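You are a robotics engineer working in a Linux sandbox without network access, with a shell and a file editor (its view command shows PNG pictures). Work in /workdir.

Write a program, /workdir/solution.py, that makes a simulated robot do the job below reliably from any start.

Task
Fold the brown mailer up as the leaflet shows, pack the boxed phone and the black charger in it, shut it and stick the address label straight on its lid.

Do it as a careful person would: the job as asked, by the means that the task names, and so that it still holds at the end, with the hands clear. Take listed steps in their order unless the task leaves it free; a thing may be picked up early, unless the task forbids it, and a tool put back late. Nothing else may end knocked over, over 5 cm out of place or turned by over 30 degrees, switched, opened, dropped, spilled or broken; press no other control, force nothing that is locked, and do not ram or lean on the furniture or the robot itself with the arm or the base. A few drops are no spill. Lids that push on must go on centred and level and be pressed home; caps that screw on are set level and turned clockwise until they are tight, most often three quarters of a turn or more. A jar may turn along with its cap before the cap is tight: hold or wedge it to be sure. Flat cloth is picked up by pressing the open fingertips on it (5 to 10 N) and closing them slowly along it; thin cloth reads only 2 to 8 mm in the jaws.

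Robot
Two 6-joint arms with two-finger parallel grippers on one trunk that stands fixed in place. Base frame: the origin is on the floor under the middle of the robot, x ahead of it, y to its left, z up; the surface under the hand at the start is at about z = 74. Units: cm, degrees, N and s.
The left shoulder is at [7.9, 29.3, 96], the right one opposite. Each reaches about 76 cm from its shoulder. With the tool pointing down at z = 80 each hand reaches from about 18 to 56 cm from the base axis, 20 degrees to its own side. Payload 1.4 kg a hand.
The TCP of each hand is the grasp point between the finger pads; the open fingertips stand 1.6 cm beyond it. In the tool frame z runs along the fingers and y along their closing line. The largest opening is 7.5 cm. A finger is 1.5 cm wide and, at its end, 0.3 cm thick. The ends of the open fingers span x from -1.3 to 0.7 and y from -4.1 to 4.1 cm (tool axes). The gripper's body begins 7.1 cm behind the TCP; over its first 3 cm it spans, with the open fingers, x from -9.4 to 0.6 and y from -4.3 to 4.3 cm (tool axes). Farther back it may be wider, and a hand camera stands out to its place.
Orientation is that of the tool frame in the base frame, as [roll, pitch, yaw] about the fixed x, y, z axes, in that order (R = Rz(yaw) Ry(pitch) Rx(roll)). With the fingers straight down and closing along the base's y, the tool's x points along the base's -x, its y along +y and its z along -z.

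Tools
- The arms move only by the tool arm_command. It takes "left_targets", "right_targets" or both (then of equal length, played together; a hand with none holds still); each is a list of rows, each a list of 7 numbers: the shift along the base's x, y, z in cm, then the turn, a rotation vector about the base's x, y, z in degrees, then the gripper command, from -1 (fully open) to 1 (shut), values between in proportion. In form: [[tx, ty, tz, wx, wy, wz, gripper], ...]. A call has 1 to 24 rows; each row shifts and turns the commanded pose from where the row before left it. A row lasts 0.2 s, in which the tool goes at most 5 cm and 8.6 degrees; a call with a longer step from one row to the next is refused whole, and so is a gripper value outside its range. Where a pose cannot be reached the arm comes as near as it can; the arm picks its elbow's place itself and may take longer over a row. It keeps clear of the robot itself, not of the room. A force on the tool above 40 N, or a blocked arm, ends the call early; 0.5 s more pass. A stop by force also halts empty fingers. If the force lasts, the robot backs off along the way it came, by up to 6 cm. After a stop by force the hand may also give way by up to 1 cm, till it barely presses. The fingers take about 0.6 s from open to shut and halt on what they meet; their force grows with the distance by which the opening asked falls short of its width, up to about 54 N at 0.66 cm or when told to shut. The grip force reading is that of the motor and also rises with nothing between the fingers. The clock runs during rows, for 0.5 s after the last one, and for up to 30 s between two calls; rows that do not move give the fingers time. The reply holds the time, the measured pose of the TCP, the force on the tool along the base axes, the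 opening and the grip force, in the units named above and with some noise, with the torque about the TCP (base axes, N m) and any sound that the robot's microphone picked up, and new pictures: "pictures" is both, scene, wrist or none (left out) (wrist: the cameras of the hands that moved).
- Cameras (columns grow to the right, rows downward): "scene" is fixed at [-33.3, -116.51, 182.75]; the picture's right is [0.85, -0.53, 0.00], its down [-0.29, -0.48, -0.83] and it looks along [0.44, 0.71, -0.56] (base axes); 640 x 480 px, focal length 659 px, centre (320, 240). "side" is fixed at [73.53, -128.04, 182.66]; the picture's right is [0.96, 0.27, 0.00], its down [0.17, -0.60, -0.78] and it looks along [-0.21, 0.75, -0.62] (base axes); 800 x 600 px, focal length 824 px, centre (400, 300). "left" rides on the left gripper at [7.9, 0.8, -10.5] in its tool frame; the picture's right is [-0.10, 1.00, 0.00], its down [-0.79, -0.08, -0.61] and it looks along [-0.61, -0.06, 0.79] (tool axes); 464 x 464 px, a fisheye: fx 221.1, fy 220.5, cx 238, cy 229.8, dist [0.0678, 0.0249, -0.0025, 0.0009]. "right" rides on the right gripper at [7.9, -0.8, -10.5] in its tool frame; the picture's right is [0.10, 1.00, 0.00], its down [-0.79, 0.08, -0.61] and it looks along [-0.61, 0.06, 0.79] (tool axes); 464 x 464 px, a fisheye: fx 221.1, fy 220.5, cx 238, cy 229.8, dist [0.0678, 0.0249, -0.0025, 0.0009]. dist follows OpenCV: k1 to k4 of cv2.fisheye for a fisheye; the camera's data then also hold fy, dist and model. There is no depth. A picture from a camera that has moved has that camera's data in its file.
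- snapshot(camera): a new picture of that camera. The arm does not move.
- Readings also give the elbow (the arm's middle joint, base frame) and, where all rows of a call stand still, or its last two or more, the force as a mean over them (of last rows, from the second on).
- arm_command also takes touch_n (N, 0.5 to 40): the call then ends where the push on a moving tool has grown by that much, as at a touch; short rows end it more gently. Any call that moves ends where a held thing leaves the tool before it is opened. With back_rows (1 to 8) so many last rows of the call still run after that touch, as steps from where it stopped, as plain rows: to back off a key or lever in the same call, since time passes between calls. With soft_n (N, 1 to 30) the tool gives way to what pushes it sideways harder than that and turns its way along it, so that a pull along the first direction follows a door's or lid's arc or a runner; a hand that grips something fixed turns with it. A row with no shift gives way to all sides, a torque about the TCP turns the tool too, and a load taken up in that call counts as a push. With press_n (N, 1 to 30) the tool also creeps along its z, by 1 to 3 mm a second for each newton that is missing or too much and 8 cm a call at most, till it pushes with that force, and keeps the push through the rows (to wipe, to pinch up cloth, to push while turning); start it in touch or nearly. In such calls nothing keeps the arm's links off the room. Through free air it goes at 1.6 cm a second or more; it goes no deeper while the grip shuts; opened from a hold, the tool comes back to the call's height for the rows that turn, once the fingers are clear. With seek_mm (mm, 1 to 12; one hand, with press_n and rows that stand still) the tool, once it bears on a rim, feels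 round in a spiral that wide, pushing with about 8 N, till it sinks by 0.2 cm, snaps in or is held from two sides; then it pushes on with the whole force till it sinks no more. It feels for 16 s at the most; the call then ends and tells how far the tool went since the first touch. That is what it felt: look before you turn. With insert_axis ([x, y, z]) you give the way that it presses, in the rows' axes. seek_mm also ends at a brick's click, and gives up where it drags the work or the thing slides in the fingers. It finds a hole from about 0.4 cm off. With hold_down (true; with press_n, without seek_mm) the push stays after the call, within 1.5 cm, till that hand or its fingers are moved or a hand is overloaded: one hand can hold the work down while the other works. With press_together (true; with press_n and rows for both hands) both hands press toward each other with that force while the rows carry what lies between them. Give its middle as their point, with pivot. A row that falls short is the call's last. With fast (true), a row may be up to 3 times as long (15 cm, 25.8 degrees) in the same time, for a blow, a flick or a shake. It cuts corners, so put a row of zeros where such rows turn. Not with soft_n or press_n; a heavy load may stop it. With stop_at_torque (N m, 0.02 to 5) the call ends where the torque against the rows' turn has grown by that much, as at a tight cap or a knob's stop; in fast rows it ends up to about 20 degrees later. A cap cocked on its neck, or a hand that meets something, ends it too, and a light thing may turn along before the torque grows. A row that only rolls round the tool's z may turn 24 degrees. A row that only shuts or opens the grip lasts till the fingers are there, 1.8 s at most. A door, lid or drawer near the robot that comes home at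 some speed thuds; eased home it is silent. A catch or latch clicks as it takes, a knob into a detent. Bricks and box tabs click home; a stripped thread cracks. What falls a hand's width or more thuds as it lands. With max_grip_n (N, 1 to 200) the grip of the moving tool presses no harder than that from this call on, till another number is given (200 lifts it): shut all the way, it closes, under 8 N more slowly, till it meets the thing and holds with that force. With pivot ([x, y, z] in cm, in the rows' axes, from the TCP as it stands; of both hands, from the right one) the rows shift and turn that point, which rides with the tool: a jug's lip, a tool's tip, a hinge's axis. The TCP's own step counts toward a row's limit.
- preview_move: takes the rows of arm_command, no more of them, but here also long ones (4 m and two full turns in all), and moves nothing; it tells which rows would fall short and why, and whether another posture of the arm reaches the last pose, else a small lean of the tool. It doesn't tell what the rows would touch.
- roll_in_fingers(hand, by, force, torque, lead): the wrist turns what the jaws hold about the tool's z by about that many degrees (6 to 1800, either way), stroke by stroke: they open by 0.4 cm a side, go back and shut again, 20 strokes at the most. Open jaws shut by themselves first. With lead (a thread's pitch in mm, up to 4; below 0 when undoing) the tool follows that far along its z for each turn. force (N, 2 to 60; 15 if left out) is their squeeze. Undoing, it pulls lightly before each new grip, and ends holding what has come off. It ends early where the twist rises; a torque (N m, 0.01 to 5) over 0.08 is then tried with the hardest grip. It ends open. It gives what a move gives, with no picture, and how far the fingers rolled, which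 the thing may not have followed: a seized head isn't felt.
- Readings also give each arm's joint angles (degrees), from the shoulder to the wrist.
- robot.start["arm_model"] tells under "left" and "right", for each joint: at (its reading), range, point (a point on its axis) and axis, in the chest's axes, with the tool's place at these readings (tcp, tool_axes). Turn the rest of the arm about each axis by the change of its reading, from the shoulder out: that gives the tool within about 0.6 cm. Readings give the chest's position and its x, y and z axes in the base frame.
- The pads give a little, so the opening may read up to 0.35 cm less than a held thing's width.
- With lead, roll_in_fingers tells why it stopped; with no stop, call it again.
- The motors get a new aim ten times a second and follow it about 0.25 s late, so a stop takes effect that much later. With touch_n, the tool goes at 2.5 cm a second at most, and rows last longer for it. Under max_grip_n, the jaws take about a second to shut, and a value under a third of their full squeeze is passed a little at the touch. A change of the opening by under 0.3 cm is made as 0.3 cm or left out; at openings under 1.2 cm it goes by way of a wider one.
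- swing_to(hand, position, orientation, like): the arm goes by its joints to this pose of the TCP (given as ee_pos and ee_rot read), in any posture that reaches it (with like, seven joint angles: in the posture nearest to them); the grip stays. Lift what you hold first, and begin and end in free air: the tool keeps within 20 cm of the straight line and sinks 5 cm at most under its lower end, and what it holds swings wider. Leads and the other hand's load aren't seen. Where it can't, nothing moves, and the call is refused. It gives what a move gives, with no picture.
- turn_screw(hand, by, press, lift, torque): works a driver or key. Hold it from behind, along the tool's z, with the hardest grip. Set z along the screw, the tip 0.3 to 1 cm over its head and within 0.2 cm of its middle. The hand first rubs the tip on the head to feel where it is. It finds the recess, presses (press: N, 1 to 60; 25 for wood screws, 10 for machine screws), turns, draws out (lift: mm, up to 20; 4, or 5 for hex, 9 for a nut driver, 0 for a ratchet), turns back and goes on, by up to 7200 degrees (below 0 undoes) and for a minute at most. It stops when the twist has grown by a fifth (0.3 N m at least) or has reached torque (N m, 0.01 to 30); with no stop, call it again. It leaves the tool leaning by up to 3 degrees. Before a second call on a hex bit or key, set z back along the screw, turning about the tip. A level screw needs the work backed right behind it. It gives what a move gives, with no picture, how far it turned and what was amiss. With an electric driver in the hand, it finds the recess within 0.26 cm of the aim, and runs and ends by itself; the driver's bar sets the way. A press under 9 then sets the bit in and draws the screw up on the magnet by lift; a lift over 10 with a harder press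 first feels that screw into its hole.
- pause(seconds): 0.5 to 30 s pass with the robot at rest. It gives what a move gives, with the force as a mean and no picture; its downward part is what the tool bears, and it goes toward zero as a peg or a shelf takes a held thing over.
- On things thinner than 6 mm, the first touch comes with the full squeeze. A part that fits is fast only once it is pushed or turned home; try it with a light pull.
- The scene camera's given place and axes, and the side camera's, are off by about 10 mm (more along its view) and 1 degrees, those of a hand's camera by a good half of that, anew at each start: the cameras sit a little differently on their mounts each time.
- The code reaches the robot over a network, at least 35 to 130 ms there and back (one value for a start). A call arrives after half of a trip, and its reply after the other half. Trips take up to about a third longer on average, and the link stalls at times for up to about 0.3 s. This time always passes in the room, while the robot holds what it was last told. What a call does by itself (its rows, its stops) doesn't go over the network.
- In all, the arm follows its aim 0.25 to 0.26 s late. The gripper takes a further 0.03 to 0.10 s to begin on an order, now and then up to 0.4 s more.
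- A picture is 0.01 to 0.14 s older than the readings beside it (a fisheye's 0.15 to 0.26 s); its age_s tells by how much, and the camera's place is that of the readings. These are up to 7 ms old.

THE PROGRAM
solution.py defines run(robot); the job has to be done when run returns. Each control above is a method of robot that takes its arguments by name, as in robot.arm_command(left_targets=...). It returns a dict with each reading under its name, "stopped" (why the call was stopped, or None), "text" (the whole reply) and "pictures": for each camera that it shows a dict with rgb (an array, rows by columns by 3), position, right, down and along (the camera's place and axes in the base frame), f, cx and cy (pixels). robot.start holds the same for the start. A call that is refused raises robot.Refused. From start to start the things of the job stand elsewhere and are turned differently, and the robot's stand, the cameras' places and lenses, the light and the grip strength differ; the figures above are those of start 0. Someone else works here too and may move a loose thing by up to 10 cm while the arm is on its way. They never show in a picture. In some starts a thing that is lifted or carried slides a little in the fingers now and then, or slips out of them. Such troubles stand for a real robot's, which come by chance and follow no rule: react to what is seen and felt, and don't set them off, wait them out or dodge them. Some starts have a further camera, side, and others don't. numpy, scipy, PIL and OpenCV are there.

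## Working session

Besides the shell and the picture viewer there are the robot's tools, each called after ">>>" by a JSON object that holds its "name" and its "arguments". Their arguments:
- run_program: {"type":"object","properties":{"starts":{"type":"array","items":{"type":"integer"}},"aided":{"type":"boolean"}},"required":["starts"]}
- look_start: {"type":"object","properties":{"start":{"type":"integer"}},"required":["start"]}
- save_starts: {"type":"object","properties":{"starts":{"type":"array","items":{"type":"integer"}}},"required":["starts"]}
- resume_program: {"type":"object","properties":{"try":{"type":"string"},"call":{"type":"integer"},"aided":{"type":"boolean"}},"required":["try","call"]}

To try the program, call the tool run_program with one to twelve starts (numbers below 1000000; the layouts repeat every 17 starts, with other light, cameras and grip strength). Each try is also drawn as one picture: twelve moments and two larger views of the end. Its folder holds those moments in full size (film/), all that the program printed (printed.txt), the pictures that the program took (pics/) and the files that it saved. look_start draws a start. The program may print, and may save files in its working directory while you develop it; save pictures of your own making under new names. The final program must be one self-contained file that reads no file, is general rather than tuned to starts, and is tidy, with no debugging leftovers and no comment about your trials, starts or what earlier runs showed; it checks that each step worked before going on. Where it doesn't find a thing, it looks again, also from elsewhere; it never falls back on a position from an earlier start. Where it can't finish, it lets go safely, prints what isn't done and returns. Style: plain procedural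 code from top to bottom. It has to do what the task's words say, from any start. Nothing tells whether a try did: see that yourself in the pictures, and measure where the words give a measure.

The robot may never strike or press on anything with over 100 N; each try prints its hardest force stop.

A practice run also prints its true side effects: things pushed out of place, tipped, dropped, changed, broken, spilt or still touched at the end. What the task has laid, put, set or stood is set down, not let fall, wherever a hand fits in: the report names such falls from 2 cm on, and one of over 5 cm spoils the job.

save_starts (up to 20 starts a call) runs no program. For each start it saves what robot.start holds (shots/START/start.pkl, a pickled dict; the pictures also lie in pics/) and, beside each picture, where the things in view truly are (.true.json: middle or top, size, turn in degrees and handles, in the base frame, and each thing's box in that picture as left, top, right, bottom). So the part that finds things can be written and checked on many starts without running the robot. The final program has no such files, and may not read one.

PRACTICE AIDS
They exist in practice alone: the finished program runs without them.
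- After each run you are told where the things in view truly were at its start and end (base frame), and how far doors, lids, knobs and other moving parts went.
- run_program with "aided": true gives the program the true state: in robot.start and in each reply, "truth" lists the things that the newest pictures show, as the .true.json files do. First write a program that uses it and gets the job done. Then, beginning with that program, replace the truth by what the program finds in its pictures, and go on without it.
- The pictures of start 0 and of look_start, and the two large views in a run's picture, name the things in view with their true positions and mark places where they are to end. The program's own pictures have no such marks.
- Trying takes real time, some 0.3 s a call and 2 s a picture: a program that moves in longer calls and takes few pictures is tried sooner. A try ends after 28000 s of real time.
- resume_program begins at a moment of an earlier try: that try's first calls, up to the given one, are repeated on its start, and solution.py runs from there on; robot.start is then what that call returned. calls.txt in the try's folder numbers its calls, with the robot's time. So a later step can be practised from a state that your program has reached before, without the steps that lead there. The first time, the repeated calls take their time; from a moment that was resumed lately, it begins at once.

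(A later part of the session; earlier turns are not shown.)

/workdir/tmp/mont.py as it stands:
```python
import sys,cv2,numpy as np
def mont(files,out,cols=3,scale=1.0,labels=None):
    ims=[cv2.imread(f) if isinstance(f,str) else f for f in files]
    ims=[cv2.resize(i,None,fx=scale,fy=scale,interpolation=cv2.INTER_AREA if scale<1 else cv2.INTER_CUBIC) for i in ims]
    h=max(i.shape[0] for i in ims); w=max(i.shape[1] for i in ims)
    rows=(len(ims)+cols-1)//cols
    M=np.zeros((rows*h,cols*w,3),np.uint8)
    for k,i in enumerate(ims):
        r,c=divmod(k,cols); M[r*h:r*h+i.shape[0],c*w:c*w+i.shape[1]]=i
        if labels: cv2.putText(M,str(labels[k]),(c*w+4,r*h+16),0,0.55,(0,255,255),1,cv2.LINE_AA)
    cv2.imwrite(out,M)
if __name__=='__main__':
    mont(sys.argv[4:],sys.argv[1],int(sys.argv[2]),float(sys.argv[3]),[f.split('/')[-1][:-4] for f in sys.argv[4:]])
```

```bash
cd /workdir; cat steps.py; cat tmp/s014.py
```

```text
from lib import *
def lift_edge(h,u,v0,L,fw,amax=50,F=8):
    """friction-lift the edge of a flat panel hinged at v0, length L"""
    E=lambda r,z,a,F=None:T(h,(u,v0+r,z),Z(fw,a),w=5,f=O,F=F)
    land(h,E(L+1.4,0,15)); go(h,E(L+1.4,0,15,(0,0,-4)),v=1,hold=1)
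    go(h,[E(L,0,15,(0,-2,-4)),E(L,0,15,(0,-F,-3))],v=1,hold=1); print('edge',tip(h,O))
    way=[]
    for a in np.linspace(0,amax,5)[1:]:
        c,n=cs(a); way.append(E(L*c,L*n+.7,15-a*.4,(0,-F*c,-F*n*.7)))
    go(h,way,v=5,w=8.5)
    go(h,[E(L+2,L,20),E(L+1.2,1,20)],v=3)
def front_start(h):
    hold(OT[h],(-2.5,.5,.3),Z(5,30),N=15)
    lift_edge(h,-8.6,9.53,5.07,-12); snap('side','rest')
    E=lambda r,z,a,F=None,w=5,fw=-12:T(h,(-8.6,9.53+r,z),Z(fw,a),w=w,f=O,F=F)
    way=[E(6.3,0,20,(0,0,-3)),E(4,0,20,(0,-3,-2)),E(3.3,1.0,20,(0,-2,0))]
    for a,r in ((40,3.3),(60,2.8),(75,2.4)):
        c,n=cs(a); way.append(E(r*c+.15,r*n+.15,20-a*.07,(0,-1.5*n,1.5*c),fw=-12+a*.16))
    go(h,way,v=1.5,hold=1)
    c,n=cs(75)
    def W(a,w=0,f=None):
        Q=Ry(a); P=A(-5.42,0,.15)+Q@A(-3.6,9.53+2.2*c,2.2*n)
        return T(h,P,Q@A(*Z(0,15)),x=Q@A(-1,0,0),w=w,f=f)
    go(h,[W(0,w,O) for w in (4,3,2,1)],hold=1,max_grip_n=25); go(h,W(0),hold=4)
    go(h,[W(a) for a in (10,20,30,40)],hold=1); snap('side')
    grip(h,G(4),n=3,max_grip_n=200); up(h,7); snap('side','released')
def front_push(h,v=3.5):
    E=lambda u,z,F=None,fw=12:dict(P=(u,v,z+.3),z=Z(fw,28),x=O,w=6,f=FR,F=F)
    p,R=meas(h); go(h,[(p+A(0,3,3),R,G(6)),hover(T(h,**E(-13.8,.4)),9),T(h,**E(-13.8,.4,fw=18))],v=4,w=8,hold=1)
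    track(h,[E(-12.6,.2,fw=18),E(-11.5,.3,(1,0,0),18),E(-10.7,1.3,(2,0,1),18),E(-9.5,2.6,(3,0,1),16),E(-8,3.6,(3,0,1)),E(-6.5,4.2,(4,0,0)),E(-5,4.4,(4,0,0))],say='push'); snap('side')
    go(h,[T(h,**E(-8,5)),T(h,**E(-12,5))],v=2); snap('side','rest')
def front_flat(h,v=3.5):
    g=OT[h]; up(g,3); s.v['dz'][g]=0; hold(g,(2.4,.5,.3),Z(5,30),N=15)
    E=lambda u,z,F=None,fw=12:dict(P=(u,v,z+.3),z=Z(fw,28),x=O,w=6,f=FR,F=F)
    go(h,T(h,**E(-12,2.5)),v=2)
    track(h,[E(-10,2.5),E(-8,3.6,(3,0,0)),E(-6,4.4,(4,0,0)),E(-4.2,4.4,(4,0,-1)),E(-2.6,3.6,(3,0,-3)),E(-1.4,2.2,(2,0,-5)),E(-1,.7,(0,0,-7)),E(-1,.6,(0,0,-9))],say='flat'); snap('side')
    go(h,[T(h,**E(*a)) for a in ((-1,.9),(-2,3),(-4,5),(-7.5,6),(-9,10))],v=2); snap('side','released')
    up(g,9); park(); look('end')
def arc(h,pose,angle,a1,F=2.,step=14,Fmax=14,n=24,say='arc'):
    """push a panel round its crease; pose(a,F) gives the command, angle() the measured progress"""
    a=angle()
    for i in range(n):
        go(h,pose(min(a+step,a1),F,a),v=1.2); b=angle()
        print(f"#{s.v['n']} {say} a {b:.0f} F {F:.1f}",tip(h,s.v.get('f')),A(*s.last[h+'_contact_force']).round(0),tip(OT[h],m=SG[h]),s.last.get('sound',''))
        if b>a1-4: break
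        F=float(np.clip(F+(step-(b-a))*.2,1,Fmax)); a=b
    return F
def front_flat(h,v=3.5):
    g=OT[h]; up(g,3); s.v['dz'][g]=0; hold(g,(3.2,.5,.3),Z(5,30),N=13); s.v['f']=FR
    E=lambda u,z,F=None,fw=12:T(h,(u,v,z+.3),Z(fw,28),x=O,w=6,f=FR,F=F)
    def pose(a,F,a0):
        c,n=cs(a); c0,n0=cs(a0); return E(-5.42-4.9*c,.15+4.9*n,(F*n0,0,F*c0),fw=12-max(a-90,0)*.1)
    def angle():
        t=tip(h,FR); return np.degrees(np.arctan2(t[2]-.45,-5.42-t[0]))
    go(h,[E(-12,2.5),E(-10,2.5),E(-8.5,3.6,(2,0,0))],v=2)
    arc(h,pose,angle,135); snap('side'); arc(h,pose,angle,170,F=7,n=8)
    go(h,E(-.6,.6,(0,0,-11),4),v=1,hold=1); snap('side','flat')
    go(h,[E(*a) for a in ((-1,.9),(-2,3),(-4,5),(-7.5,6),(-9,10))],v=2); snap('side','released')
    up(g,9); park(); look('end')
def backpose(h,a,lean,F=None,w=0,hh=3.4,l=2.6,inw=0):
    c,n=cs(a); return T(h,(5.42+hh*c-l*n,9.53,.15+hh*n+l*c),Z(lean,inw),w=w,F=F)
def back_set(h,l0=1,l1=55):
    go(h,hover(backpose(h,0,l0+8,w=4),6),v=5,w=8); go(h,backpose(h,0,l0,w=4),hold=1)
    grip(h,1,n=5,max_grip_n=30,say='grip')
    go(h,[backpose(h,a,l0+a,(0,0,-3)) for a in np.linspace(0,l1-l0,9)],hold=2,say='up'); snap('side')
    a=(l1-l0)*.35; go(h,[backpose(h,b,l0+b,(0,0,-1)) for b in np.linspace(l1-l0,a,5)],hold=1)
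    grip(h,G(4),n=3,max_grip_n=200); up(h,8); look('released')
def front_chord(h,v=3.5):
    g=OT[h]; hold(g,(8,-.5,.3),Z(8,24),N=13); snap('side','tipped')
    E=lambda u,z,F=None,fw=15:dict(P=(u,v,z+.3),z=Z(fw,28),x=O,w=6,f=FR,F=F)
    go(h,[hover(T(h,**E(-13.8,1)),12),T(h,**E(-13.8,1))],v=4,w=8,hold=1)
    for a in (E(-11.5,1),E(-10.7,2.5),E(-9.6,5),E(-8.5,4.6,(3,0,-1),8),E(-7,3.8,(3,0,-2),0),E(-5.5,3.5,(4,0,-2),0)):
        go(h,T(h,**a),v=1); print(tip(h,FR),s.last[h+'_contact_force']); snap('side')
    go(h,[T(h,**E(-8,5)),T(h,**E(-12,7))],v=2); snap('side','rest')
def front_over(h,v=3.5):
    g=OT[h]; s.v['f']=None
    E=lambda u,z,F=None,fw=20:T(h,(u,v,z+.3),Z(fw,28),x=(-.1,1,0),F=F)
    go(h,[hover(E(-12.8,1.3,fw=3),12),E(-12.8,1.3,fw=3)],v=4,w=8); go(h,E(-10,1.5),v=1.5,hold=1); snap('side','under')
    t=lambda F=None:T(g,(2.6,.5,.3),Z(5,28),F=F)
    go(g,[hover(t(),12),hover(t(),2.5)],v=4,w=8,hold=1); go(g,[t(),t((0,0,-15))],v=.8,hold=1); snap('side','pressed')
    def pose(a,F,a0):
        c,n=cs(a); c0,n0=cs(a0); return E(-5.42-4.7*c-.4*n,.15+4.7*n-.4*c,(F*n0,0,F*c0),fw=20-max(a-45,0)*.15)
    def angle():
        t=tip(h); return np.degrees(np.arctan2(t[2]-.45,-5.42-t[0]))+5
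    arc(h,pose,angle,90); snap('side'); arc(h,pose,angle,135,F=3); snap('side'); arc(h,pose,angle,170,F=5,n=6)
    go(h,E(-.8,.6,(0,0,-11),2),v=1,hold=1); snap('side','flat')
    go(h,[E(*a,fw=8) for a in ((-1,.9),(-2,3),(-4,5),(-7.5,6),(-9,10))],v=2); snap('side','released')
    up(g,9); park(); look('end')
def front_over(h,v=3.5):
    g=OT[h]; s.v['f']=FR
    E=lambda u,z,F=None,fw=20:T(h,(u,v,z+.3),Z(fw,28),x=(-.1,1,0),w=6,f=FR,F=F)
    go(h,[hover(E(-13,3.2,fw=18),8),E(-13,3.2,fw=18)],v=3,w=8); snap('side','down'); go(h,[E(-11.3,3),E(-10,2.3)],v=1,hold=1); snap('side','under'); print(tip(h,FR))
    t=lambda F=None:T(g,(2.6,.5,.3),Z(5,28),F=F)
    go(g,[hover(t(),12),hover(t(),2.5)],v=4,w=8,hold=1); go(g,[t(),t((0,0,-4))],v=.8,hold=1); snap('side','pressed'); print(tip(h,FR),tip(g))
    go(g,t((0,0,-13)),v=.8,hold=1); snap('side','pressed'); print(tip(h,FR),tip(g))
    def pose(a,F,a0):
        c,n=cs(a); c0,n0=cs(a0); return E(-5.42-4.7*c-.3*n,.15+4.7*n-.3*c,(F*n0,0,F*c0),fw=20-max(a-45,0)*.15)
    def angle():
        t=tip(h,FR); return np.degrees(np.arctan2(t[2]-.45,-5.42-t[0]))+4
    arc(h,pose,angle,90); snap('side'); arc(h,pose,angle,135,F=3); snap('side'); arc(h,pose,angle,170,F=5,n=6)
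    go(h,E(-.8,.6,(0,0,-11),2),v=1,hold=1); snap('side','flat')
    go(h,[E(*a,fw=8) for a in ((-1,.9),(-2,3),(-4,5),(-7.5,6),(-9,10))],v=2); snap('side','released')
    up(g,9); park(); look('end')
def front_ear(h,z0=3.4):
    g=OT[h]; t=lambda F=None:T(g,(-.5,3,.3),Z(15,12),F=F)
    go(g,[hover(t(),12),hover(t(),2.5)],v=4,w=8,hold=1); go(g,[t(),t((0,0,-4)),t((0,0,-14))],v=.8,hold=1); look('held')
    def B(a,w,r=3.3,c=.6,F=0):
        co,n=cs(a); u=-5.42+r*n-c*co; v=9.53+r*co+c*n
        return T(h,(u,v,z0),Z(0,0),x=I,w=w,f=BK,F=A(co,-n,0)*F)
    go(h,[hover(B(-70,0),9),B(-70,0)],v=4,w=8,hold=1); snap('side','ready')
    go(h,[B(a,0,c=1,F=1.5) for a in (-40,-20,0,20,40,60)],v=1,hold=1); snap('side','60'); print(tip(h,BK))
    go(h,[B(65,w,c=1,F=1.5) for w in (2,4,6,7)]+[B(a,w,c=.8,F=1.5) for a,w in ((80,7),(100,7),(120,6))],v=1,hold=1); snap('side','120'); print(tip(h,BK))
    go(h,[B(a,w,c=.3,F=1) for a,w in ((135,4.5),(150,3),(165,2))],v=.7,hold=1); snap('side','165'); print(tip(h,BK))
    go(h,T(h,(-5.25,6.2,z0),Z(0,0),x=I,w=0),v=.5,hold=4,say='pinch'); snap('side','pinched')
    go(h,[B(a,w,c=.3) for a,w in ((165,2),(140,4),(120,6))],v=1); go(h,hover(B(110,6.5),7),v=2); snap('side','free')
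    up(g,9); park()
def front_ear(h,z0=3.4):
    g=OT[h]; t=lambda F=None:T(g,(-.5,3,.3),Z(15,12),F=F)
    go(g,[hover(t(),12),hover(t(),2.5)],v=4,w=8,hold=1); go(g,[t(),t((0,0,-4)),t((0,0,-14))],v=.8,hold=1); look('held')
    def B(a,w,r=3.3,F=0):
        co,n=cs(a); u=-5.42+r*n-.9*max(co,0)-.2*min(co,0); v=9.53+r*co+1.8*max(n,0)**2
        return T(h,(u,v,z0),Z(-5*max(co,0),22),x=(0,1,0),w=w,f=BK,F=A(co,-n,0)*F)
    go(h,[hover(B(-70,0),9),B(-70,0)],v=4,w=8,hold=1); snap('side','ready')
    go(h,[B(a,0,F=2) for a in (-40,-20,0,20,40,60)],v=1,hold=1); snap('side','60'); print(tip(h,BK))
    go(h,[B(65,w,F=2) for w in (2,4,6,7)]+[B(a,w,F=2) for a,w in ((80,7),(100,7),(120,6))],v=1,hold=1); snap('side','120'); print(tip(h,BK))
    go(h,[B(a,w,F=1) for a,w in ((135,4.5),(150,3),(165,2))],v=.7,hold=1); snap('side','165'); print(tip(h,BK))
    go(h,T(h,(-5.25,6.2,z0),Z(0,22),x=O,w=0),v=.5,hold=4,say='pinch'); snap('side','pinched')
    go(h,[B(a,w) for a,w in ((165,2),(140,4),(120,6))],v=1); go(h,hover(B(110,6.5),7),v=2); snap('side','free')
    up(g,9); park()
def front_ear(h,z0=3.4,b=8):
    g=OT[h]; t=lambda F=None:T(g,(-.5,13,.3),Z(12,8),F=F)
    go(g,[hover(t(),12),hover(t(),2.5)],v=4,w=8,hold=1); go(g,[t(),t((0,0,-4)),t((0,0,-12))],v=.8,hold=1); look('held')
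    Q=Ry(-b); o=A(-5.42,9.53,.15)
    def P(a,w,at=None,r=3.9):
        co,n=cs(a); ct,nt=cs(a if at is None else at)
        return T(h,o+Q@A(r*n,r*co,z0),Q@A(0,0,-1),x=Q@A(-nt,-ct,0),w=w,f=A(-ct,nt,0))
    go(h,[hover(P(-62,7.5,35,3.6),9),P(-62,7.5,35,3.6)],v=4,w=8,hold=1); snap('side','ready')
    go(h,[P(a,w,35,3.6) for a,w in ((-45,7),(-30,6),(-15,5),(0,4),(8,3),(15,2),(25,1),(35,.5))],v=1,hold=1,max_grip_n=25); go(h,P(35,0),hold=3,say='grip'); snap('side','grip')
    go(h,[P(a,0) for a in range(50,101,10)],w=8,hold=1,say='100'); snap('side','100')
    go(h,[P(a,0) for a in range(110,151,10)],w=8,hold=1,say='150'); snap('side','150')
    go(h,[P(a,0) for a in range(140,89,-10)],w=8); go(h,P(90,3),hold=1,max_grip_n=200); go(h,hover(P(90,3),6)); snap('side','rest')
    def B(a,w,r=3.3,F=0):
        co,n=cs(a); u=-5.42+r*n-.9*max(co,0)-.2*min(co,0); v=9.53+r*co+1.8*max(n,0)**2
        return T(h,(u,v,z0),Z(0,22),x=(0,1,0),w=w,f=BK,F=A(co,-n,0)*F)
    go(h,[hover(B(65,7),7),B(65,7)],v=3,w=8); snap('side','ready')
    go(h,[B(a,w,F=1) for a,w in ((80,7),(100,7),(120,6),(135,4.5),(150,3),(165,2))],v=.8,hold=1); snap('side','165'); print(tip(h,BK))
    go(h,T(h,(-5.25,6.2,z0),Z(0,22),x=O,w=0),v=.5,hold=4,say='pinch'); snap('side','pinched')
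    go(h,[B(a,w) for a,w in ((165,2),(140,4),(120,6),(90,7))],v=1); go(h,hover(B(80,7),7),v=2); snap('side','free')
    up(g,9); park()
def press(g,P,z,N=12,m=None):
    t=lambda F=None:T(g,P,z,F=F,m=m)
    go(g,[hover(t(),12),hover(t(),3)],v=4,w=8,hold=1); go(g,[t(),t((0,0,-4)),t((0,0,-N))],v=.8,hold=1)
def back_up(h,a0=18,a1=85,l0=-4,l1=38):
    g=OT[h]; press(g,(-.5,13,.3),Z(12,8),14); look('held')
    bp=lambda a,lean,F=None,w=0:backpose(h,a,lean,F,w,hh=3.2,l=3.3)
    go(h,hover(bp(a0,l0+8,w=4),6),v=5,w=8); go(h,bp(a0,l0,w=4),hold=1)
    grip(h,1,n=5,max_grip_n=20,say='grip')
    way=[bp(a,l0+a-a0,(0,0,-2)) for a in np.linspace(a0,a0+l1-l0,7)]
    go(h,way,hold=1,say='turned'); snap('side'); print(tip(h))
    way=[]
    for a in np.linspace(a0+l1-l0,a1,5):
        c,n=cs(a+46); way.append(bp(a,l1,(-5*n,0,5*c-3)))
    go(h,way,hold=1,v=1,say='pivot'); snap('side'); print(tip(h))
    go(h,bp(a1,l1,(0,0,-6)),hold=3,max_grip_n=200,v=1); up(g,9); snap('side','alone'); print(tip(h))
    s.v['bp']=(a1,l1)
def back_up(h,a1=86,mid=48):
    g=OT[h]; o,Q=frame()
    bp=lambda h,a,lean,F=None,w=0:backpose(h,a,lean,F,w,hh=3.3,l=3.)
    go(g,hover(bp(g,0,8,w=4),6),v=5,w=8); go(g,bp(g,0,-2,w=4),hold=1)
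    grip(g,1,n=5,max_grip_n=200,say='grip')
    go(g,[bp(g,a,a-2,(0,0,-3)) for a in np.linspace(0,mid+2,8)],hold=1,say='turned'); look('mid')
    l0=38-(a1-mid)
    go(h,hover(bp(h,mid,l0+8,w=4),6),v=5,w=8); go(h,bp(h,mid,l0,w=4),hold=1); grip(h,1,n=5,max_grip_n=200,say='grip')
    grip(g,G(4),n=3); p,R=meas(g); go(g,(p-R[:,2]*7+UP*2,R,G(4))); park(g)
    go(h,[bp(h,a,l0+a-mid,(0,0,-3)) for a in np.linspace(mid,a1+3,7)],hold=1,say='turned'); look('up'); print(tip(h))
def turn(h,P,w,n=4,t=(0,0,0),m=None):
    """commands turning hand h about mailer point P by rotation vector w (mailer frame, left-hand form)"""
    o,Q=frame(); m=SG[h] if m is None else m; M=A(1,m,1); c=o+Q@(A(*P)*M); w=Q@(A(*w)*M*m); p,R,g=cmd(h)
    return [(c+rv(w*k)@(p-c)+Q@(A(*t)*M)*k,rv(w*k)@R,g) for k in np.linspace(0,1,n+1)[1:]]
def side_up(h,u=-1.):
    g=OT[h]; keep=tuple(cmd(g))
    go(g,turn(g,(0,9.85,0),(-6,0,0)),hold=1); snap('side','rolled')
    E=lambda v,z,F=None,lam=20:T(h,(u,v,z),Z(15,lam),w=6,f=O,F=F)
    go(h,[hover(E(25.3,2.2),10),E(25.3,2.2)],v=4,w=8); go(h,E(22.6,1.6),v=1,hold=1); snap('side','under')
    way=[]
    for a in (20,30,40):
        c,n=cs(a); way.append(E(9.85+12*c+.3*n,12*n-.3*c,(0,-1.5*n,1.5*c)))
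    move(**{h:way,g:keep},v=1.2,hold=1); snap('side','40')
    way=[]
    for a in range(50,111,10):
        c,n=cs(a); way.append(E(9.85+11.3*c+.3*n,11.3*n-.3*c,(0,-1.5*n,1.5*c)))
    go(h,way,v=1.5,hold=1); snap('side','110')
    go(h,[E(12,11.5),E(17,10),E(21,11),E(22,18)],v=2.5); look('rest')
def side_roll(h,u=-1.5):
    def B(psi,lam,w,F=3.,r=4.3,c0=(9.5,6.65)):
        c,n=cs(psi); return T(h,(u,c0[0]+r*c+.45*n,c0[1]+r*n-.45*c),Z(22/cs(lam)[0]**.8,lam),w=w,f=I,F=A(0,-n,c)*F)
    go(h,[hover(B(50,45,2,0,c0=(17.5,4.5)),6),B(50,45,2,0,c0=(17.5,4.5))],v=4,w=8,hold=1)
    go(h,[B(70,48,4,1,c0=(14.5,5.3)),B(85,52,6,1,c0=(12,6.3)),B(100,55,7,2),B(120,55,7),B(135,52,7)],v=1.2,hold=1); snap('side','135'); print(tip(h,I))
    go(h,[B(150,46,6.7),B(165,40,6.4),B(180,32,6)],v=1,hold=1); snap('side','180'); print(tip(h,I))
    go(h,[B(195,24,5.6,2),B(210,16,5,1),B(225,10,4.2,1)],v=1,hold=1); snap('side','225'); print(tip(h,I))
    go(h,[B(240,5,3.2,0),B(255,0,2.2,0),B(270,0,1.2,0)],v=.7,hold=1,say='270'); snap('side','270')
    grip(h,1,n=4,say='pinch'); snap('side','pinched')
def side_roll(h,u=-1.5):
    def B(psi,lam,w,F=3.,r=4.3,c0=(9.5,6.65)):
        c,n=cs(psi); return T(h,(u,c0[0]+r*c+.45*n,c0[1]+r*n-.45*c),Z(22/cs(lam)[0]**.8,lam),w=w,f=I,F=A(0,-n,c)*F)
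    go(h,[hover(B(50,45,2,0,c0=(17.5,4.5)),6),B(50,45,2,0,c0=(17.5,4.5))],v=4,w=8,hold=1)
    go(h,[B(70,48,4,1,c0=(14.5,5.3)),B(85,52,6,1,c0=(12,6.3)),B(100,55,7,2),B(120,55,7),B(135,52,7),B(150,46,6.7),B(165,40,6.4),B(180,32,6)],v=1.2,hold=1); snap('side','180'); print(tip(h,I))
    go(h,[B(195,24,5.6,2),B(210,16,5,1),B(225,10,4.2,1),B(240,5,3.4,0)],v=1,hold=1); snap('side','240'); print(tip(h,I))
    P=lambda z,w,v,F=None:T(h,(u,v,z),Z(22,0),w=w,F=F)
    go(h,P(1.1,3.2,8.7),v=.5,hold=1); go(h,[P(1.1,2.2,9.1),P(1.1,0,9.5)],v=.5,hold=4,say='pinch'); snap('side'); print(tip(h))
    P0=tip(h); grip(h,1,n=4,max_grip_n=10)
    for N in (8,16,20,24):
        r=go(h,T(h,P0,Z(22,0),F=(0,0,-N)),v=1,hold=1,say=str(N))
        if r.get('heard'): break
    go(h,T(h,tip(h),Z(22,0)),v=1); snap('side','home')
def wall_hold(h):
    P=lambda w,F=None:T(h,(-1.5,9.53,3.6),Z(22,0),w=w,F=F)
    go(h,[hover(P(4),7),P(4)],hold=1,max_grip_n=200); go(h,P(0),hold=4); go(h,P(0,(0,0,-4)),hold=1,v=1)
def let_go(h):
    grip(h,G(4),n=3,max_grip_n=200); p,R=meas(h); go(h,(p-R[:,2]*7+UP*2,R,G(4)))
def pack(h,name,wid,hh,z0,lam=12,fw=6,v=0):
    t=s.v['truth'][name]; c=A(*t['centre']); yaw=(t['yaw']+60)%180-60; print(t)
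    R=Rz(yaw)@tool(Z(lam,0),(-1,0,0)); P=A(c[0],c[1],74.35); p=P-R[:,2]*1.6
    go(h,[(p+UP*9,R,-1)],v=5,w=8); go(h,(p,R,-1),hold=1); go(h,(p,R,1),hold=4,max_grip_n=25,say='grip'); go(h,(p+UP*13,R,1),v=3)
    E=lambda z,w=0:T(h,(-.3,v,z),Z(fw,lam),x=O,w=w)
    go(h,[hover(E(z0+.4),12)],v=5,w=8,hold=1); snap(h); go(h,E(z0+.4),v=1.5,hold=1,say='in'); snap(h); print(tip(h))
    go(h,E(z0+.4,wid+.8),hold=3,max_grip_n=200); go(h,hover(E(z0+.4,wid+.8),12),v=2); look('packed'); print(s.v['truth'][name])
def away(h):
    go(h,T(h,(-2,32,20),Z(10,0),w=7.5),v=5,w=8.5)
def pack(h,name,wid,hh,z0,lam=12,fw=8,v=0):
    t=s.v['truth'][name]; c=A(*t['centre']); yaw=(t['yaw']+60)%180-60; print(t)
    R=Rz(yaw)@tool(Z(lam,0),(-1,0,0)); P=A(c[0],c[1],74.35); p=P-R[:,2]*1.6
    go(h,[(p+UP*9,R,-1)],v=5,w=8); go(h,(p,R,-1),hold=1); go(h,(p,R,1),hold=4,max_grip_n=25,say='grip'); go(h,(p+UP*13,R,1),v=3)
    E=lambda z,w=0,u=-.5,v=v:T(h,(u,v,z),Z(fw,lam),x=O,w=w)
    go(h,[E(13,u=-4,v=24),E(11,u=-4),E(9,u=-1)],v=5,w=8,hold=1); snap(h); go(h,E(z0+.4),v=1.5,hold=1,say='in'); snap(h); print(tip(h))
    go(h,E(z0+.4,wid+.8),hold=3,max_grip_n=200); go(h,[E(9,wid+.8,u=-1),E(12,wid+.8,u=-4),E(13,u=-4,v=24,w=7.5)],v=3); look('packed'); print(s.v['truth'][name])
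def pack(h,name,wid,hh,z0,lam=8,fw=0,v=0):
    t=s.v['truth'][name]; c=A(*t['centre']); yaw=(t['yaw']+60)%180-60
    R=Rz(yaw)@tool(Z(lam,0),(-1,0,0)); P=A(c[0],c[1],74.2); p=P-R[:,2]*1.6
    go(h,[(p+UP*9,R,-1)],v=5,w=8); go(h,(p,R,-1),hold=1); go(h,(p,R,1),hold=4,max_grip_n=200,say='grip'); go(h,(p+UP*2.5,R,1),v=1.5)
    E=lambda z,w=0,u=0,v=v:T(h,(u,v,z),Z(fw,lam),x=O,w=w)
    go(h,[E(3,u=-2,v=22),E(10,u=-2,v=21),E(9.5,u=-2),E(8.5)],v=3,w=8,hold=1); snap(h); go(h,E(z0+.2),v=1.5,hold=1,say='in'); snap(h); print(tip(h))
    go(h,E(z0+.2,wid+.5),hold=3); go(h,[E(9,wid+.5),E(12,wid+.5,u=-3),E(13,u=-4,v=24,w=7.5)],v=3); look('packed'); print(s.v['truth'][name])
HU,HZ=5.42,6.65
def flap_pose(h,fold,phi,w=0,P=0,lam=30,v=4.8,sd=2.8):
    """pinch on the flap with the lid folded by fold and the flap by phi"""
    Q1=Ry(-fold); Q2=Ry(-fold-phi); c,n=cs(lam)
    return T(h,A(HU,v,HZ)+Q1@A(0,0,10.5)+Q2@A(0,0,sd),Q2@A(0,-n,-c),x=O,w=w,F=Q1@A(0,0,-P))
def flap_hold(g):
    go(g,[flap_pose(g,-1.5,5,5,v=v) for v in (22,4.8)],v=4,w=8,hold=1); grip(g,1,n=5,max_grip_n=200); go(g,flap_pose(g,-1.5,5,0,4),v=1,hold=1,say='flap')
def flap_leave(g):
    grip(g,G(4),n=3); go(g,flap_pose(g,-1.5,5,4,v=22),v=4)
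def wing(h,z0=12.5,lam=58):
    def W(a,w,F=0,r=3.7,c=.7):
        co,n=cs(a); return T(h,(HU+.2-r*n+c*co,8.63+r*co+c*n,z0),Z(0,lam),x=O,w=w,f=FR,F=A(-co,-n,0)*F)
    t=W(0,2,c=2.5); far=W(0,2,r=10,c=2.5)
    go(h,[hover(far,6),far,t],v=4,w=8,hold=1); snap('side','ready')
    go(h,[W(a,w,F) for a,w,F in ((0,2,0),(20,3,1.5),(40,5,2),(60,6.5,2.5),(80,7,2.5),(100,7,3))],v=1,hold=1); snap('side','100'); print(tip(h,FR),tip(OT[h]))
    go(h,[W(a,w,F) for a,w,F in ((120,6,3),(135,4.5,2),(150,3,1),(165,2,0))],v=.8,hold=1); snap('side','165'); print(tip(h,FR),tip(OT[h]))
    go(h,T(h,(HU,5,z0),Z(0,lam),x=O,w=0),v=.5,hold=4,say='pinch'); snap('side','pinched')
    go(h,[W(a,w) for a,w in ((165,2),(140,4.5),(120,6.5),(90,7.5),(70,7.5))]+[W(60,7.5,r=9)],v=1.5); snap('side','free')
def flap_fold(h,back=40,phi=115):
    go(h,[flap_pose(h,-back*k,phi*k,0,4) for k in np.linspace(0,1,13)[1:]],w=8,hold=1,say='folded'); snap('side','folded')
    go(h,[flap_pose(h,-back+(back-5)*k,phi+(55-phi)*k,0,4-3*k) for k in np.linspace(0,1,7)[1:]],w=8,hold=1); snap('side','back')
    grip(h,G(4),n=3); p,R=meas(h); go(h,(p-R[:,2]*5,R,G(4))); look('rest')
def D(psi,lam):
    c,n=cs(psi); cl,nl=cs(lam); return n,-c*nl,-c*cl
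def backstop(g):
    B=lambda u,v,z,a=-14:T(g,(u,v,z),D(a,48),x=O)
    go(g,[B(8,22,14,0),B(8,14,6,-8),B(7.5,2,3.5),B(6,2,3.5)],v=3,w=8,hold=1,say='stop')
def tuck(h,sd=3.3,phi0=51):
    def C(fold,phi,N,fw,off=.3):
        Q1=Ry(-fold); Q2=Ry(-fold-phi)
        return T(h,A(HU,-2,HZ)+Q1@A(0,0,10.5)+Q2@A(off,0,sd),D(fw,40),x=O,F=Q2@A(-N,0,0))
    t=C(0,phi0,0,15,2); go(h,[(t[0]+A(-3,-6,4),)+t[1:],t],v=3,w=8,hold=1); snap('side','ready')
    for way in (((0,phi0,0,15),(15,phi0+8,1,18),(30,phi0+18,1.5,25)),((42,80,2.5,35),(48,95,3.5,45)),((50,105,4,50),(50,114,4.5,55)),((58,114,4.5,55),(68,112,4,55))):
        go(h,[C(*a) for a in way],v=1,hold=1); snap('side',str(way[-1])); print(tip(h),tip(OT[h]))
    p,R=meas(h); go(h,(p-R[:,2]*5,R,1),v=2); snap('side','free')
def tuck(h):
    def C(fold,phi,fw,w,sd=4,N=1.,off=.3):
        Q1=Ry(-fold); Q2=Ry(-fold-phi)
        return T(h,A(HU,-1,HZ)+Q1@A(0,0,10.5)+Q2@A(off,0,sd),D(fw,30),x=O,w=w,f=FR,F=Q2@A(-N,0,0)+Q1@A(-N,0,0))
    t=C(0,52,8,6,N=0,off=2); go(h,[(t[0]+A(-3,-6,3),)+t[1:],t],v=3,w=8,hold=1); snap('side','ready')
    for way in (((0,55,8,6,3.5,0),(10,75,8,6,3.5,.3),(20,92,8,6,3.5,.5)),((28,98,14,5),(36,102,22,4.2),(44,108,35,4)),((50,114,45,4),),((58,114,52,3.9),(65,112,55,3.7)),((72,106,55,2.6,3),(78,100,50,1.5,1.8))):
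        go(h,[C(*a) for a in way],v=1,hold=1); snap('side',str(way[-1])); print(tip(h,FR),tip(OT[h]))
    p,R=meas(h); go(h,(p-R[:,2]*3+UP*4,R,1),v=2); snap('side','free')
def shut(h):
    P=lambda z,F=None:T(h,(-3.5,0,z),D(10,25),x=O,F=F)
    go(h,P(13),hold=1); go(h,[P(6.8),P(6.8,(0,0,-5))],v=1,hold=1); snap('side','pressed'); go(h,P(14),v=2); snap('side','free')
def tuck(h,lam=22):
    def C(fold,phi,fw,w,sd=4.2,N=1.5,off=.3):
        Q1=Ry(-fold); Q2=Ry(-fold-phi)
        return T(h,A(HU,0,HZ)+Q1@A(0,0,10.5)+Q2@A(off,0,sd),D(fw,lam),x=O,w=w,f=FR,F=(0,0,-N))
    t=C(0,52,12,7,N=0,off=1.5); go(h,[(t[0]+A(-3,-6,1),)+t[1:],t],v=3,w=8,hold=1); snap('side','ready')
    for way in (((0,60,10,7,4.4,0),(2,80,7,7,4.2,.3),(6,102,4,6.5,4.2,.5)),((18,108,4,4.8),(32,114,6,4.6)),((46,120,12,4.4),),((56,120,18,4.4),(63,118,24,4.4)),((72,106,30,4.4,2.6),(80,100,30,4,1.3))):
        go(h,[C(*a) for a in way],v=1,hold=1); snap('side',str(way[-1])); print(tip(h,FR))
    up(h,7); snap('side','free')
def lid_home(h,lam=22):
    def C(fold,fw,w,r=6.4,N=1.5):
        c,n=cs(fold); return T(h,(HU-r*n+.3*c,0,HZ+r*c+.3*n),D(fw,lam),x=O,w=w,f=BK,F=(0,0,-N))
    go(h,[C(65,22,5.5),C(67,18,7.5)],v=1,hold=1); snap('side','open')
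    go(h,[C(75,14,7.5,7),C(83,10,7.5,7.5,2),C(90,8,7.5,8,3)],v=.7,hold=1,say='90'); snap('side','90')
    go(h,C(90,8,7.5,8,9),v=.7,hold=2,say='press'); snap('side','press')
    go(h,[C(90,8,7.5,8,1),C(70,8,7.5,8,0),C(40,8,7.5,10,0)],v=.7,hold=1); snap('side','free')
    s.robot.pause(seconds=10); snap('side','later')
def label_pose(h,c,Q,pitch,az,w,depth=1.4,dz=0,du=0,side=-1,back=0):
    R=Q@Ry(pitch)@Rz(az)@tool((1,0,0),(0,side,0)); P=c+Q@A(-4.6+depth+du,-2.,dz)
    return P-R[:,2]*(1.6+back),R,G(w)
def label_pick(h='left',pitch=35,az=15):
    L=s.v['truth']['address label']; c=A(*L['centre']); Q=Rz(L['yaw']+90)
    P=lambda w,p=pitch,**k:label_pose(h,c,Q,p,az,w,**{'dz':.3,**k})
    go(h,[hover(P(4),7)],v=5,w=8,hold=1); snap(h); go(h,[P(4,du=-2.5,dz=3),P(4,du=-2.5),P(4)],v=1.5,hold=2,say='in'); snap(h); snap('side')
    go(h,P(0),hold=4,say='pinch'); snap(h); print(s.v['truth']['address label'])
    go(h,P(0,dz=2,du=.3),v=.7,hold=1,say='2'); snap('side'); print(s.v['truth']['address label'])
    go(h,P(0,dz=5,du=1),v=.7,hold=1,say='5'); snap('side'); print(s.v['truth']['address label'])
    go(h,P(0,dz=10,du=2),v=.7,hold=1,say='10'); snap('side'); snap(h); print(s.v['truth']['address label'])
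def FF(h,t,F):
    p,R,g=t; r=R[:,2]*1.6; F=A(*F); q,e=s.arm[h].ik(p,R,qof(h)); J=s.arm[h].jac(q); p,R=s.arm[h].fk(q+np.degrees((J.T@np.r_[F,np.cross(r,F)])/100/K))[:2]
    return p,R,g
def lab():
    t=s.v['truth']['address label']; f=s.v['truth'].get('label feeder',{}); print('   L',t['centre'],t['yaw'],t['tilt'],t['foot_top_z'],'feeder',f.get('centre'))
import sys; sys.path.insert(0,'/workdir')
from lib import *
O=(0,1,0); I=(0,-1,0)
def ear(h,F,amax):
    hold(OT[h],(8,6,.3),Z(15,10))
    E=lambda r,z,a,F=None,w=5:T(h,(7.8,9.53+r,z),Z(12,a),w=w,f=O,F=F)
    go(h,hover(E(6.3,0,15),3),v=5,w=8,hold=1); go(h,E(6.3,0,15,(0,0,-4)),v=1,hold=1,say='down')
    go(h,E(5.07,0,15,(0,-F,-3)),v=1,hold=1,say='push'); print(tip(h,O))
    way=[]
    for a in np.linspace(0,amax,5)[1:]:
        c,n=cs(a); way.append(E(5.07*c,5.07*n+.7,15-a*.4,(0,-F*c,-F*n*.7)))
    go(h,way,v=5,w=8.5,say='lift'); print(tip(h,O)); snap('side','lifted')
    go(h,[E(7,5,25),E(6.3,1,25)],v=3); snap('side','rest')
    way=[E(6.3,0,25,(0,0,-3)),E(4,0,25,(0,-3,-2)),E(3.3,1.2,25,(0,-2,0))]
    for a in range(40,161,20):
        c,n=cs(a); way.append(E(3.6*c,3.6*n+.3,25-a*.06,(0,-1.5*n,1.5*c)))
    way.append(E(-3.6,.6,15,(0,0,-8)))
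    go(h,way,v=1.5,hold=1,say='over'); print(tip(h,O)); snap('side','flat')
    go(h,[E(-1,6,15),E(2,9,15)]); up(OT[h],8); look('done')
def run(robot):
    init(robot)
    drag(A(36,4,74))
    ear('left',8,45)
    ear('right',8,60)
```

>>> {"name": "resume_program", "arguments": {"try": "076_start0", "call": 339, "aided": true}}

```text
start 0: the program ran to its end; ended at 476 s after 28 calls; force stops 0; side effects: parcel label is still touched; black charger was let fall 2 cm into its place; picture: runs/077_start0/film.png
truly, at the start (base frame, cm): brown mailer middle [36.8, 4.6, 74.1], turned -67.0 degrees; boxed phone middle [41.8, -31.6, 74.8], turned -22.0 degrees; brown mailer inside top [37.1, 4.8, 74.3], turned -67.0 degrees; black charger middle [25.6, -16.5, 75.0], turned -101.0 degrees; address label middle [35.1, 44.9, 81.5], turned -98.0 degrees; brown mailer left outer wall middle [31.7, 16.7, 74.1], turned to -0.0 degrees (shut 90.0, open 0.0); brown mailer right front ear middle [33.5, -9.6, 74.1], turned to -0.0 degrees (shut 90.0, open 0.0); brown mailer left back ear middle [40.0, 18.9, 74.1], turned to 0.0 degrees (shut 90.0, open 0.0); brown mailer left wall top middle [30.3, 20.0, 74.1], turned to 0.0 degrees (shut 90.0, open 0.0); brown mailer left inner wall middle [29.0, 23.3, 74.1], turned to 0.0 degrees (shut 90.0, open 0.0); brown mailer left front ear middle [24.3, 12.3, 74.1], turned to -0.0 degrees (shut 90.0, open 0.0); brown mailer back wall middle [44.8, 8.0, 74.1], turned to -0.0 degrees (shut 90.0, open 0.0); brown mailer right outer wall middle [41.8, -7.4, 74.1], turned to -0.0 degrees (shut 90.0, open 0.0); brown mailer right wall top middle [43.2, -10.8, 74.1], turned to 0.0 degrees (shut 90.0, open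 0.0); brown mailer left lid wing middle [48.3, 21.5, 74.1], turned to 0.0 degrees (shut 90.0, open 0.0); brown mailer right inner wall middle [44.6, -14.0, 74.1], turned to 0.0 degrees (shut 90.0, open 0.0)
truly, at the end (base frame, cm): brown mailer middle [37.3, 5.8, 74.1], turned -94.0 degrees; address label middle [33.9, 8.2, 83.4], turned -124.0 degrees; brown mailer front wall middle [31.9, 6.2, 77.4], turned to 89.3 degrees (shut 90.0, open 0.0); brown mailer lid middle [37.3, 5.8, 80.4], turned to 91.3 degrees (shut 90.0, open 0.0); brown mailer tuck flap middle [32.2, 6.2, 77.3], turned to 88.3 degrees (shut 90.0, open 0.0); brown mailer left wall top middle [37.9, 15.3, 80.7], turned to 81.8 degrees (shut 90.0, open 0.0); brown mailer left inner wall middle [37.9, 15.0, 77.6], turned to 97.5 degrees (shut 90.0, open 0.0); brown mailer left outer wall middle [38.0, 15.7, 77.4], turned to 89.6 degrees (shut 90.0, open 0.0); brown mailer right wall top middle [36.6, -3.7, 80.7], turned to 81.2 degrees (shut 90.0, open 0.0); brown mailer right inner wall middle [36.7, -3.3, 77.6], turned to 98.1 degrees (shut 90.0, open 0.0); brown mailer back wall middle [42.6, 5.5, 77.4], turned to 91.1 degrees (shut 90.0, open 0.0); brown mailer right outer wall middle [36.6, -4.0, 77.4], turned to 89.6 degrees (shut 90.0, open 0.0); label feeder middle [38.7, 44.4, 77.7], turned -98.0 degrees; key mat middle [41.9, -59.5, 78.7], turned -90.0 degrees; inner frame middle [44.8, -59.5, 78.1], turned -90.0 degrees; front cover middle [44.8, -59.5, 78.2], turned -90.0 degrees
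truly, parts that move: brown mailer left outer wall turns from 90 (shut) to 0 (open) degrees: -0 at the start, -0 to 89.6 on the way, 89.6 at the end; brown mailer right front ear turns from 90 (shut) to 0 (open) degrees: -0 at the start, -0 to -0 on the way, -0 at the end; brown mailer left back ear turns from 90 (shut) to 0 (open) degrees: 0 at the start, 0 to 0 on the way, 0 at the end; brown mailer left wall top turns from 90 (shut) to 0 (open) degrees: 0 at the start, 0 to 81.8 on the way, 81.8 at the end; brown mailer left inner wall turns from 90 (shut) to 0 (open) degrees: 0 at the start, 0 to 97.5 on the way, 97.5 at the end; brown mailer left front ear turns from 90 (shut) to 0 (open) degrees: -0 at the start, -0 to -0 on the way, -0 at the end; brown mailer back wall turns from 90 (shut) to 0 (open) degrees: -0 at the start, -0 to 91.2 on the way, 91.1 at the end; brown mailer right outer wall turns from 90 (shut) to 0 (open) degrees: -0 at the start, -0 to 89.6 on the way, 89.6 at the end
resumed 451.2 451.0
#326  [side] 
   L [36.0, 45.1, 89.0] -95.0 10 [87.8, 90.3] feeder [38.7, 44.4, 77.7]
#328  [left] 
   L [36.0, 45.1, 89.0] -95.0 10 [87.8, 90.3] feeder [38.7, 44.4, 77.7]
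#330  [left] 
   L [36.0, 45.1, 89.0] -95.0 10 [87.8, 90.3] feeder [38.7, 44.4, 77.7]
#332  [left] 
   L [36.0, 45.1, 89.1] -95.0 10 [87.8, 90.3] feeder [38.7, 44.4, 77.7]
#334  [left] 
   L [37.9, 5.6, 88.3] -122.0 9 [87.2, 89.4] feeder [38.7, 44.4, 77.7]
#336  [left] 
   L [37.8, 5.7, 86.0] -122.0 10 [84.8, 87.2] feeder [38.7, 44.4, 77.7]
#338  [left] 
   L [37.8, 5.7, 84.9] -122.0 11 [83.7, 86.2] feeder [38.7, 44.4, 77.7]
#340  [left] 
   L [37.8, 5.7, 84.0] -122.0 11 [82.8, 85.2] feeder [38.7, 44.4, 77.7]
#342  [left] 
   L [37.8, 5.7, 83.0] -122.0 11 [81.7, 84.2] feeder [38.7, 44.4, 77.7]
#344  [left] 
   L [37.8, 5.7, 82.2] -122.0 12 [80.9, 83.4] feeder [38.7, 44.4, 77.7]
#346  [left] 
   L [37.8, 5.7, 81.7] -122.0 11 [80.4, 82.9] feeder [38.7, 44.4, 77.7]
#348  [left] 
   L [37.4, 6.0, 81.1] -121.0 4 [80.5, 81.6] feeder [38.7, 44.4, 77.7]
#349 back l lag [ 0.15  0.04 -0.18] [ 1.  1. -0.] F [ 2.  1. -2.] w 3.02 
#350  [left] 
   L [34.9, 7.7, 80.8] -122.0 3 [80.5, 81.0] feeder [38.7, 44.4, 77.7]
#352  [left] 
   L [33.9, 8.2, 83.4] -124.0 39 [80.5, 86.3] feeder [38.7, 44.4, 77.7]
#353 end [side] M=(37.3, 5.8, 74.1, -94.0, 0) bw=91 fw=89 l=91 liw=98 low=90 lwt=82 riw=98 row=90 rwt=81 tf=88
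```

```bash
cd /workdir; ls runs/077_start0/pics | head -40; cat tmp/v.py; python tmp/v.py 077 left 5 0.7
```

```text
406_side.json
406_side.png
407_side.json
407_side.png
409_left.json
409_left.png
411_left.json
411_left.png
413_left.json
413_left.png
415_left.json
415_left.png
417_left.json
417_left.png
420_left.json
420_left.png
422_left.json
422_left.png
424_left.json
424_left.png
426_left.json
426_left.png
428_left.json
428_left.png
430_left.json
430_left.png
432_left.json
432_left.png
434_left.json
434_left.png
435_side.json
435_side.png
# usage: v.py run cam cols scale [from to] [crop x0 y0 x1 y1]
import glob,cv2,sys,os
sys.path.insert(0,'/workdir/tmp')
from mont import mont
a=sys.argv
d=glob.glob(f'/workdir/runs/{a[1]}*')[0]
fs=sorted((f for c in a[2].split(',') for f in glob.glob(f'{d}/pics/*{c}.png')),key=lambda f:int(os.path.basename(f).split('_')[0]))
fs=[f for f in fs if not os.path.basename(f).startswith('000')]
if len(a)>6: fs=fs[int(a[5]):int(a[6])]
ims=[]
for f in fs:
    i=cv2.imread(f)
    if i.shape[0]==464: i=i[::-1,::-1].copy()
    if len(a)>7: x0,y0,x1,y1=map(int,a[7:11]); i=i[y0:y1,x0:x1]
    ims.append(i)
print(len(fs)); mont(ims,'/workdir/tmp/a.png',int(a[3]),float(a[4]),[os.path.basename(f)[:-4] for f in fs])
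13
```

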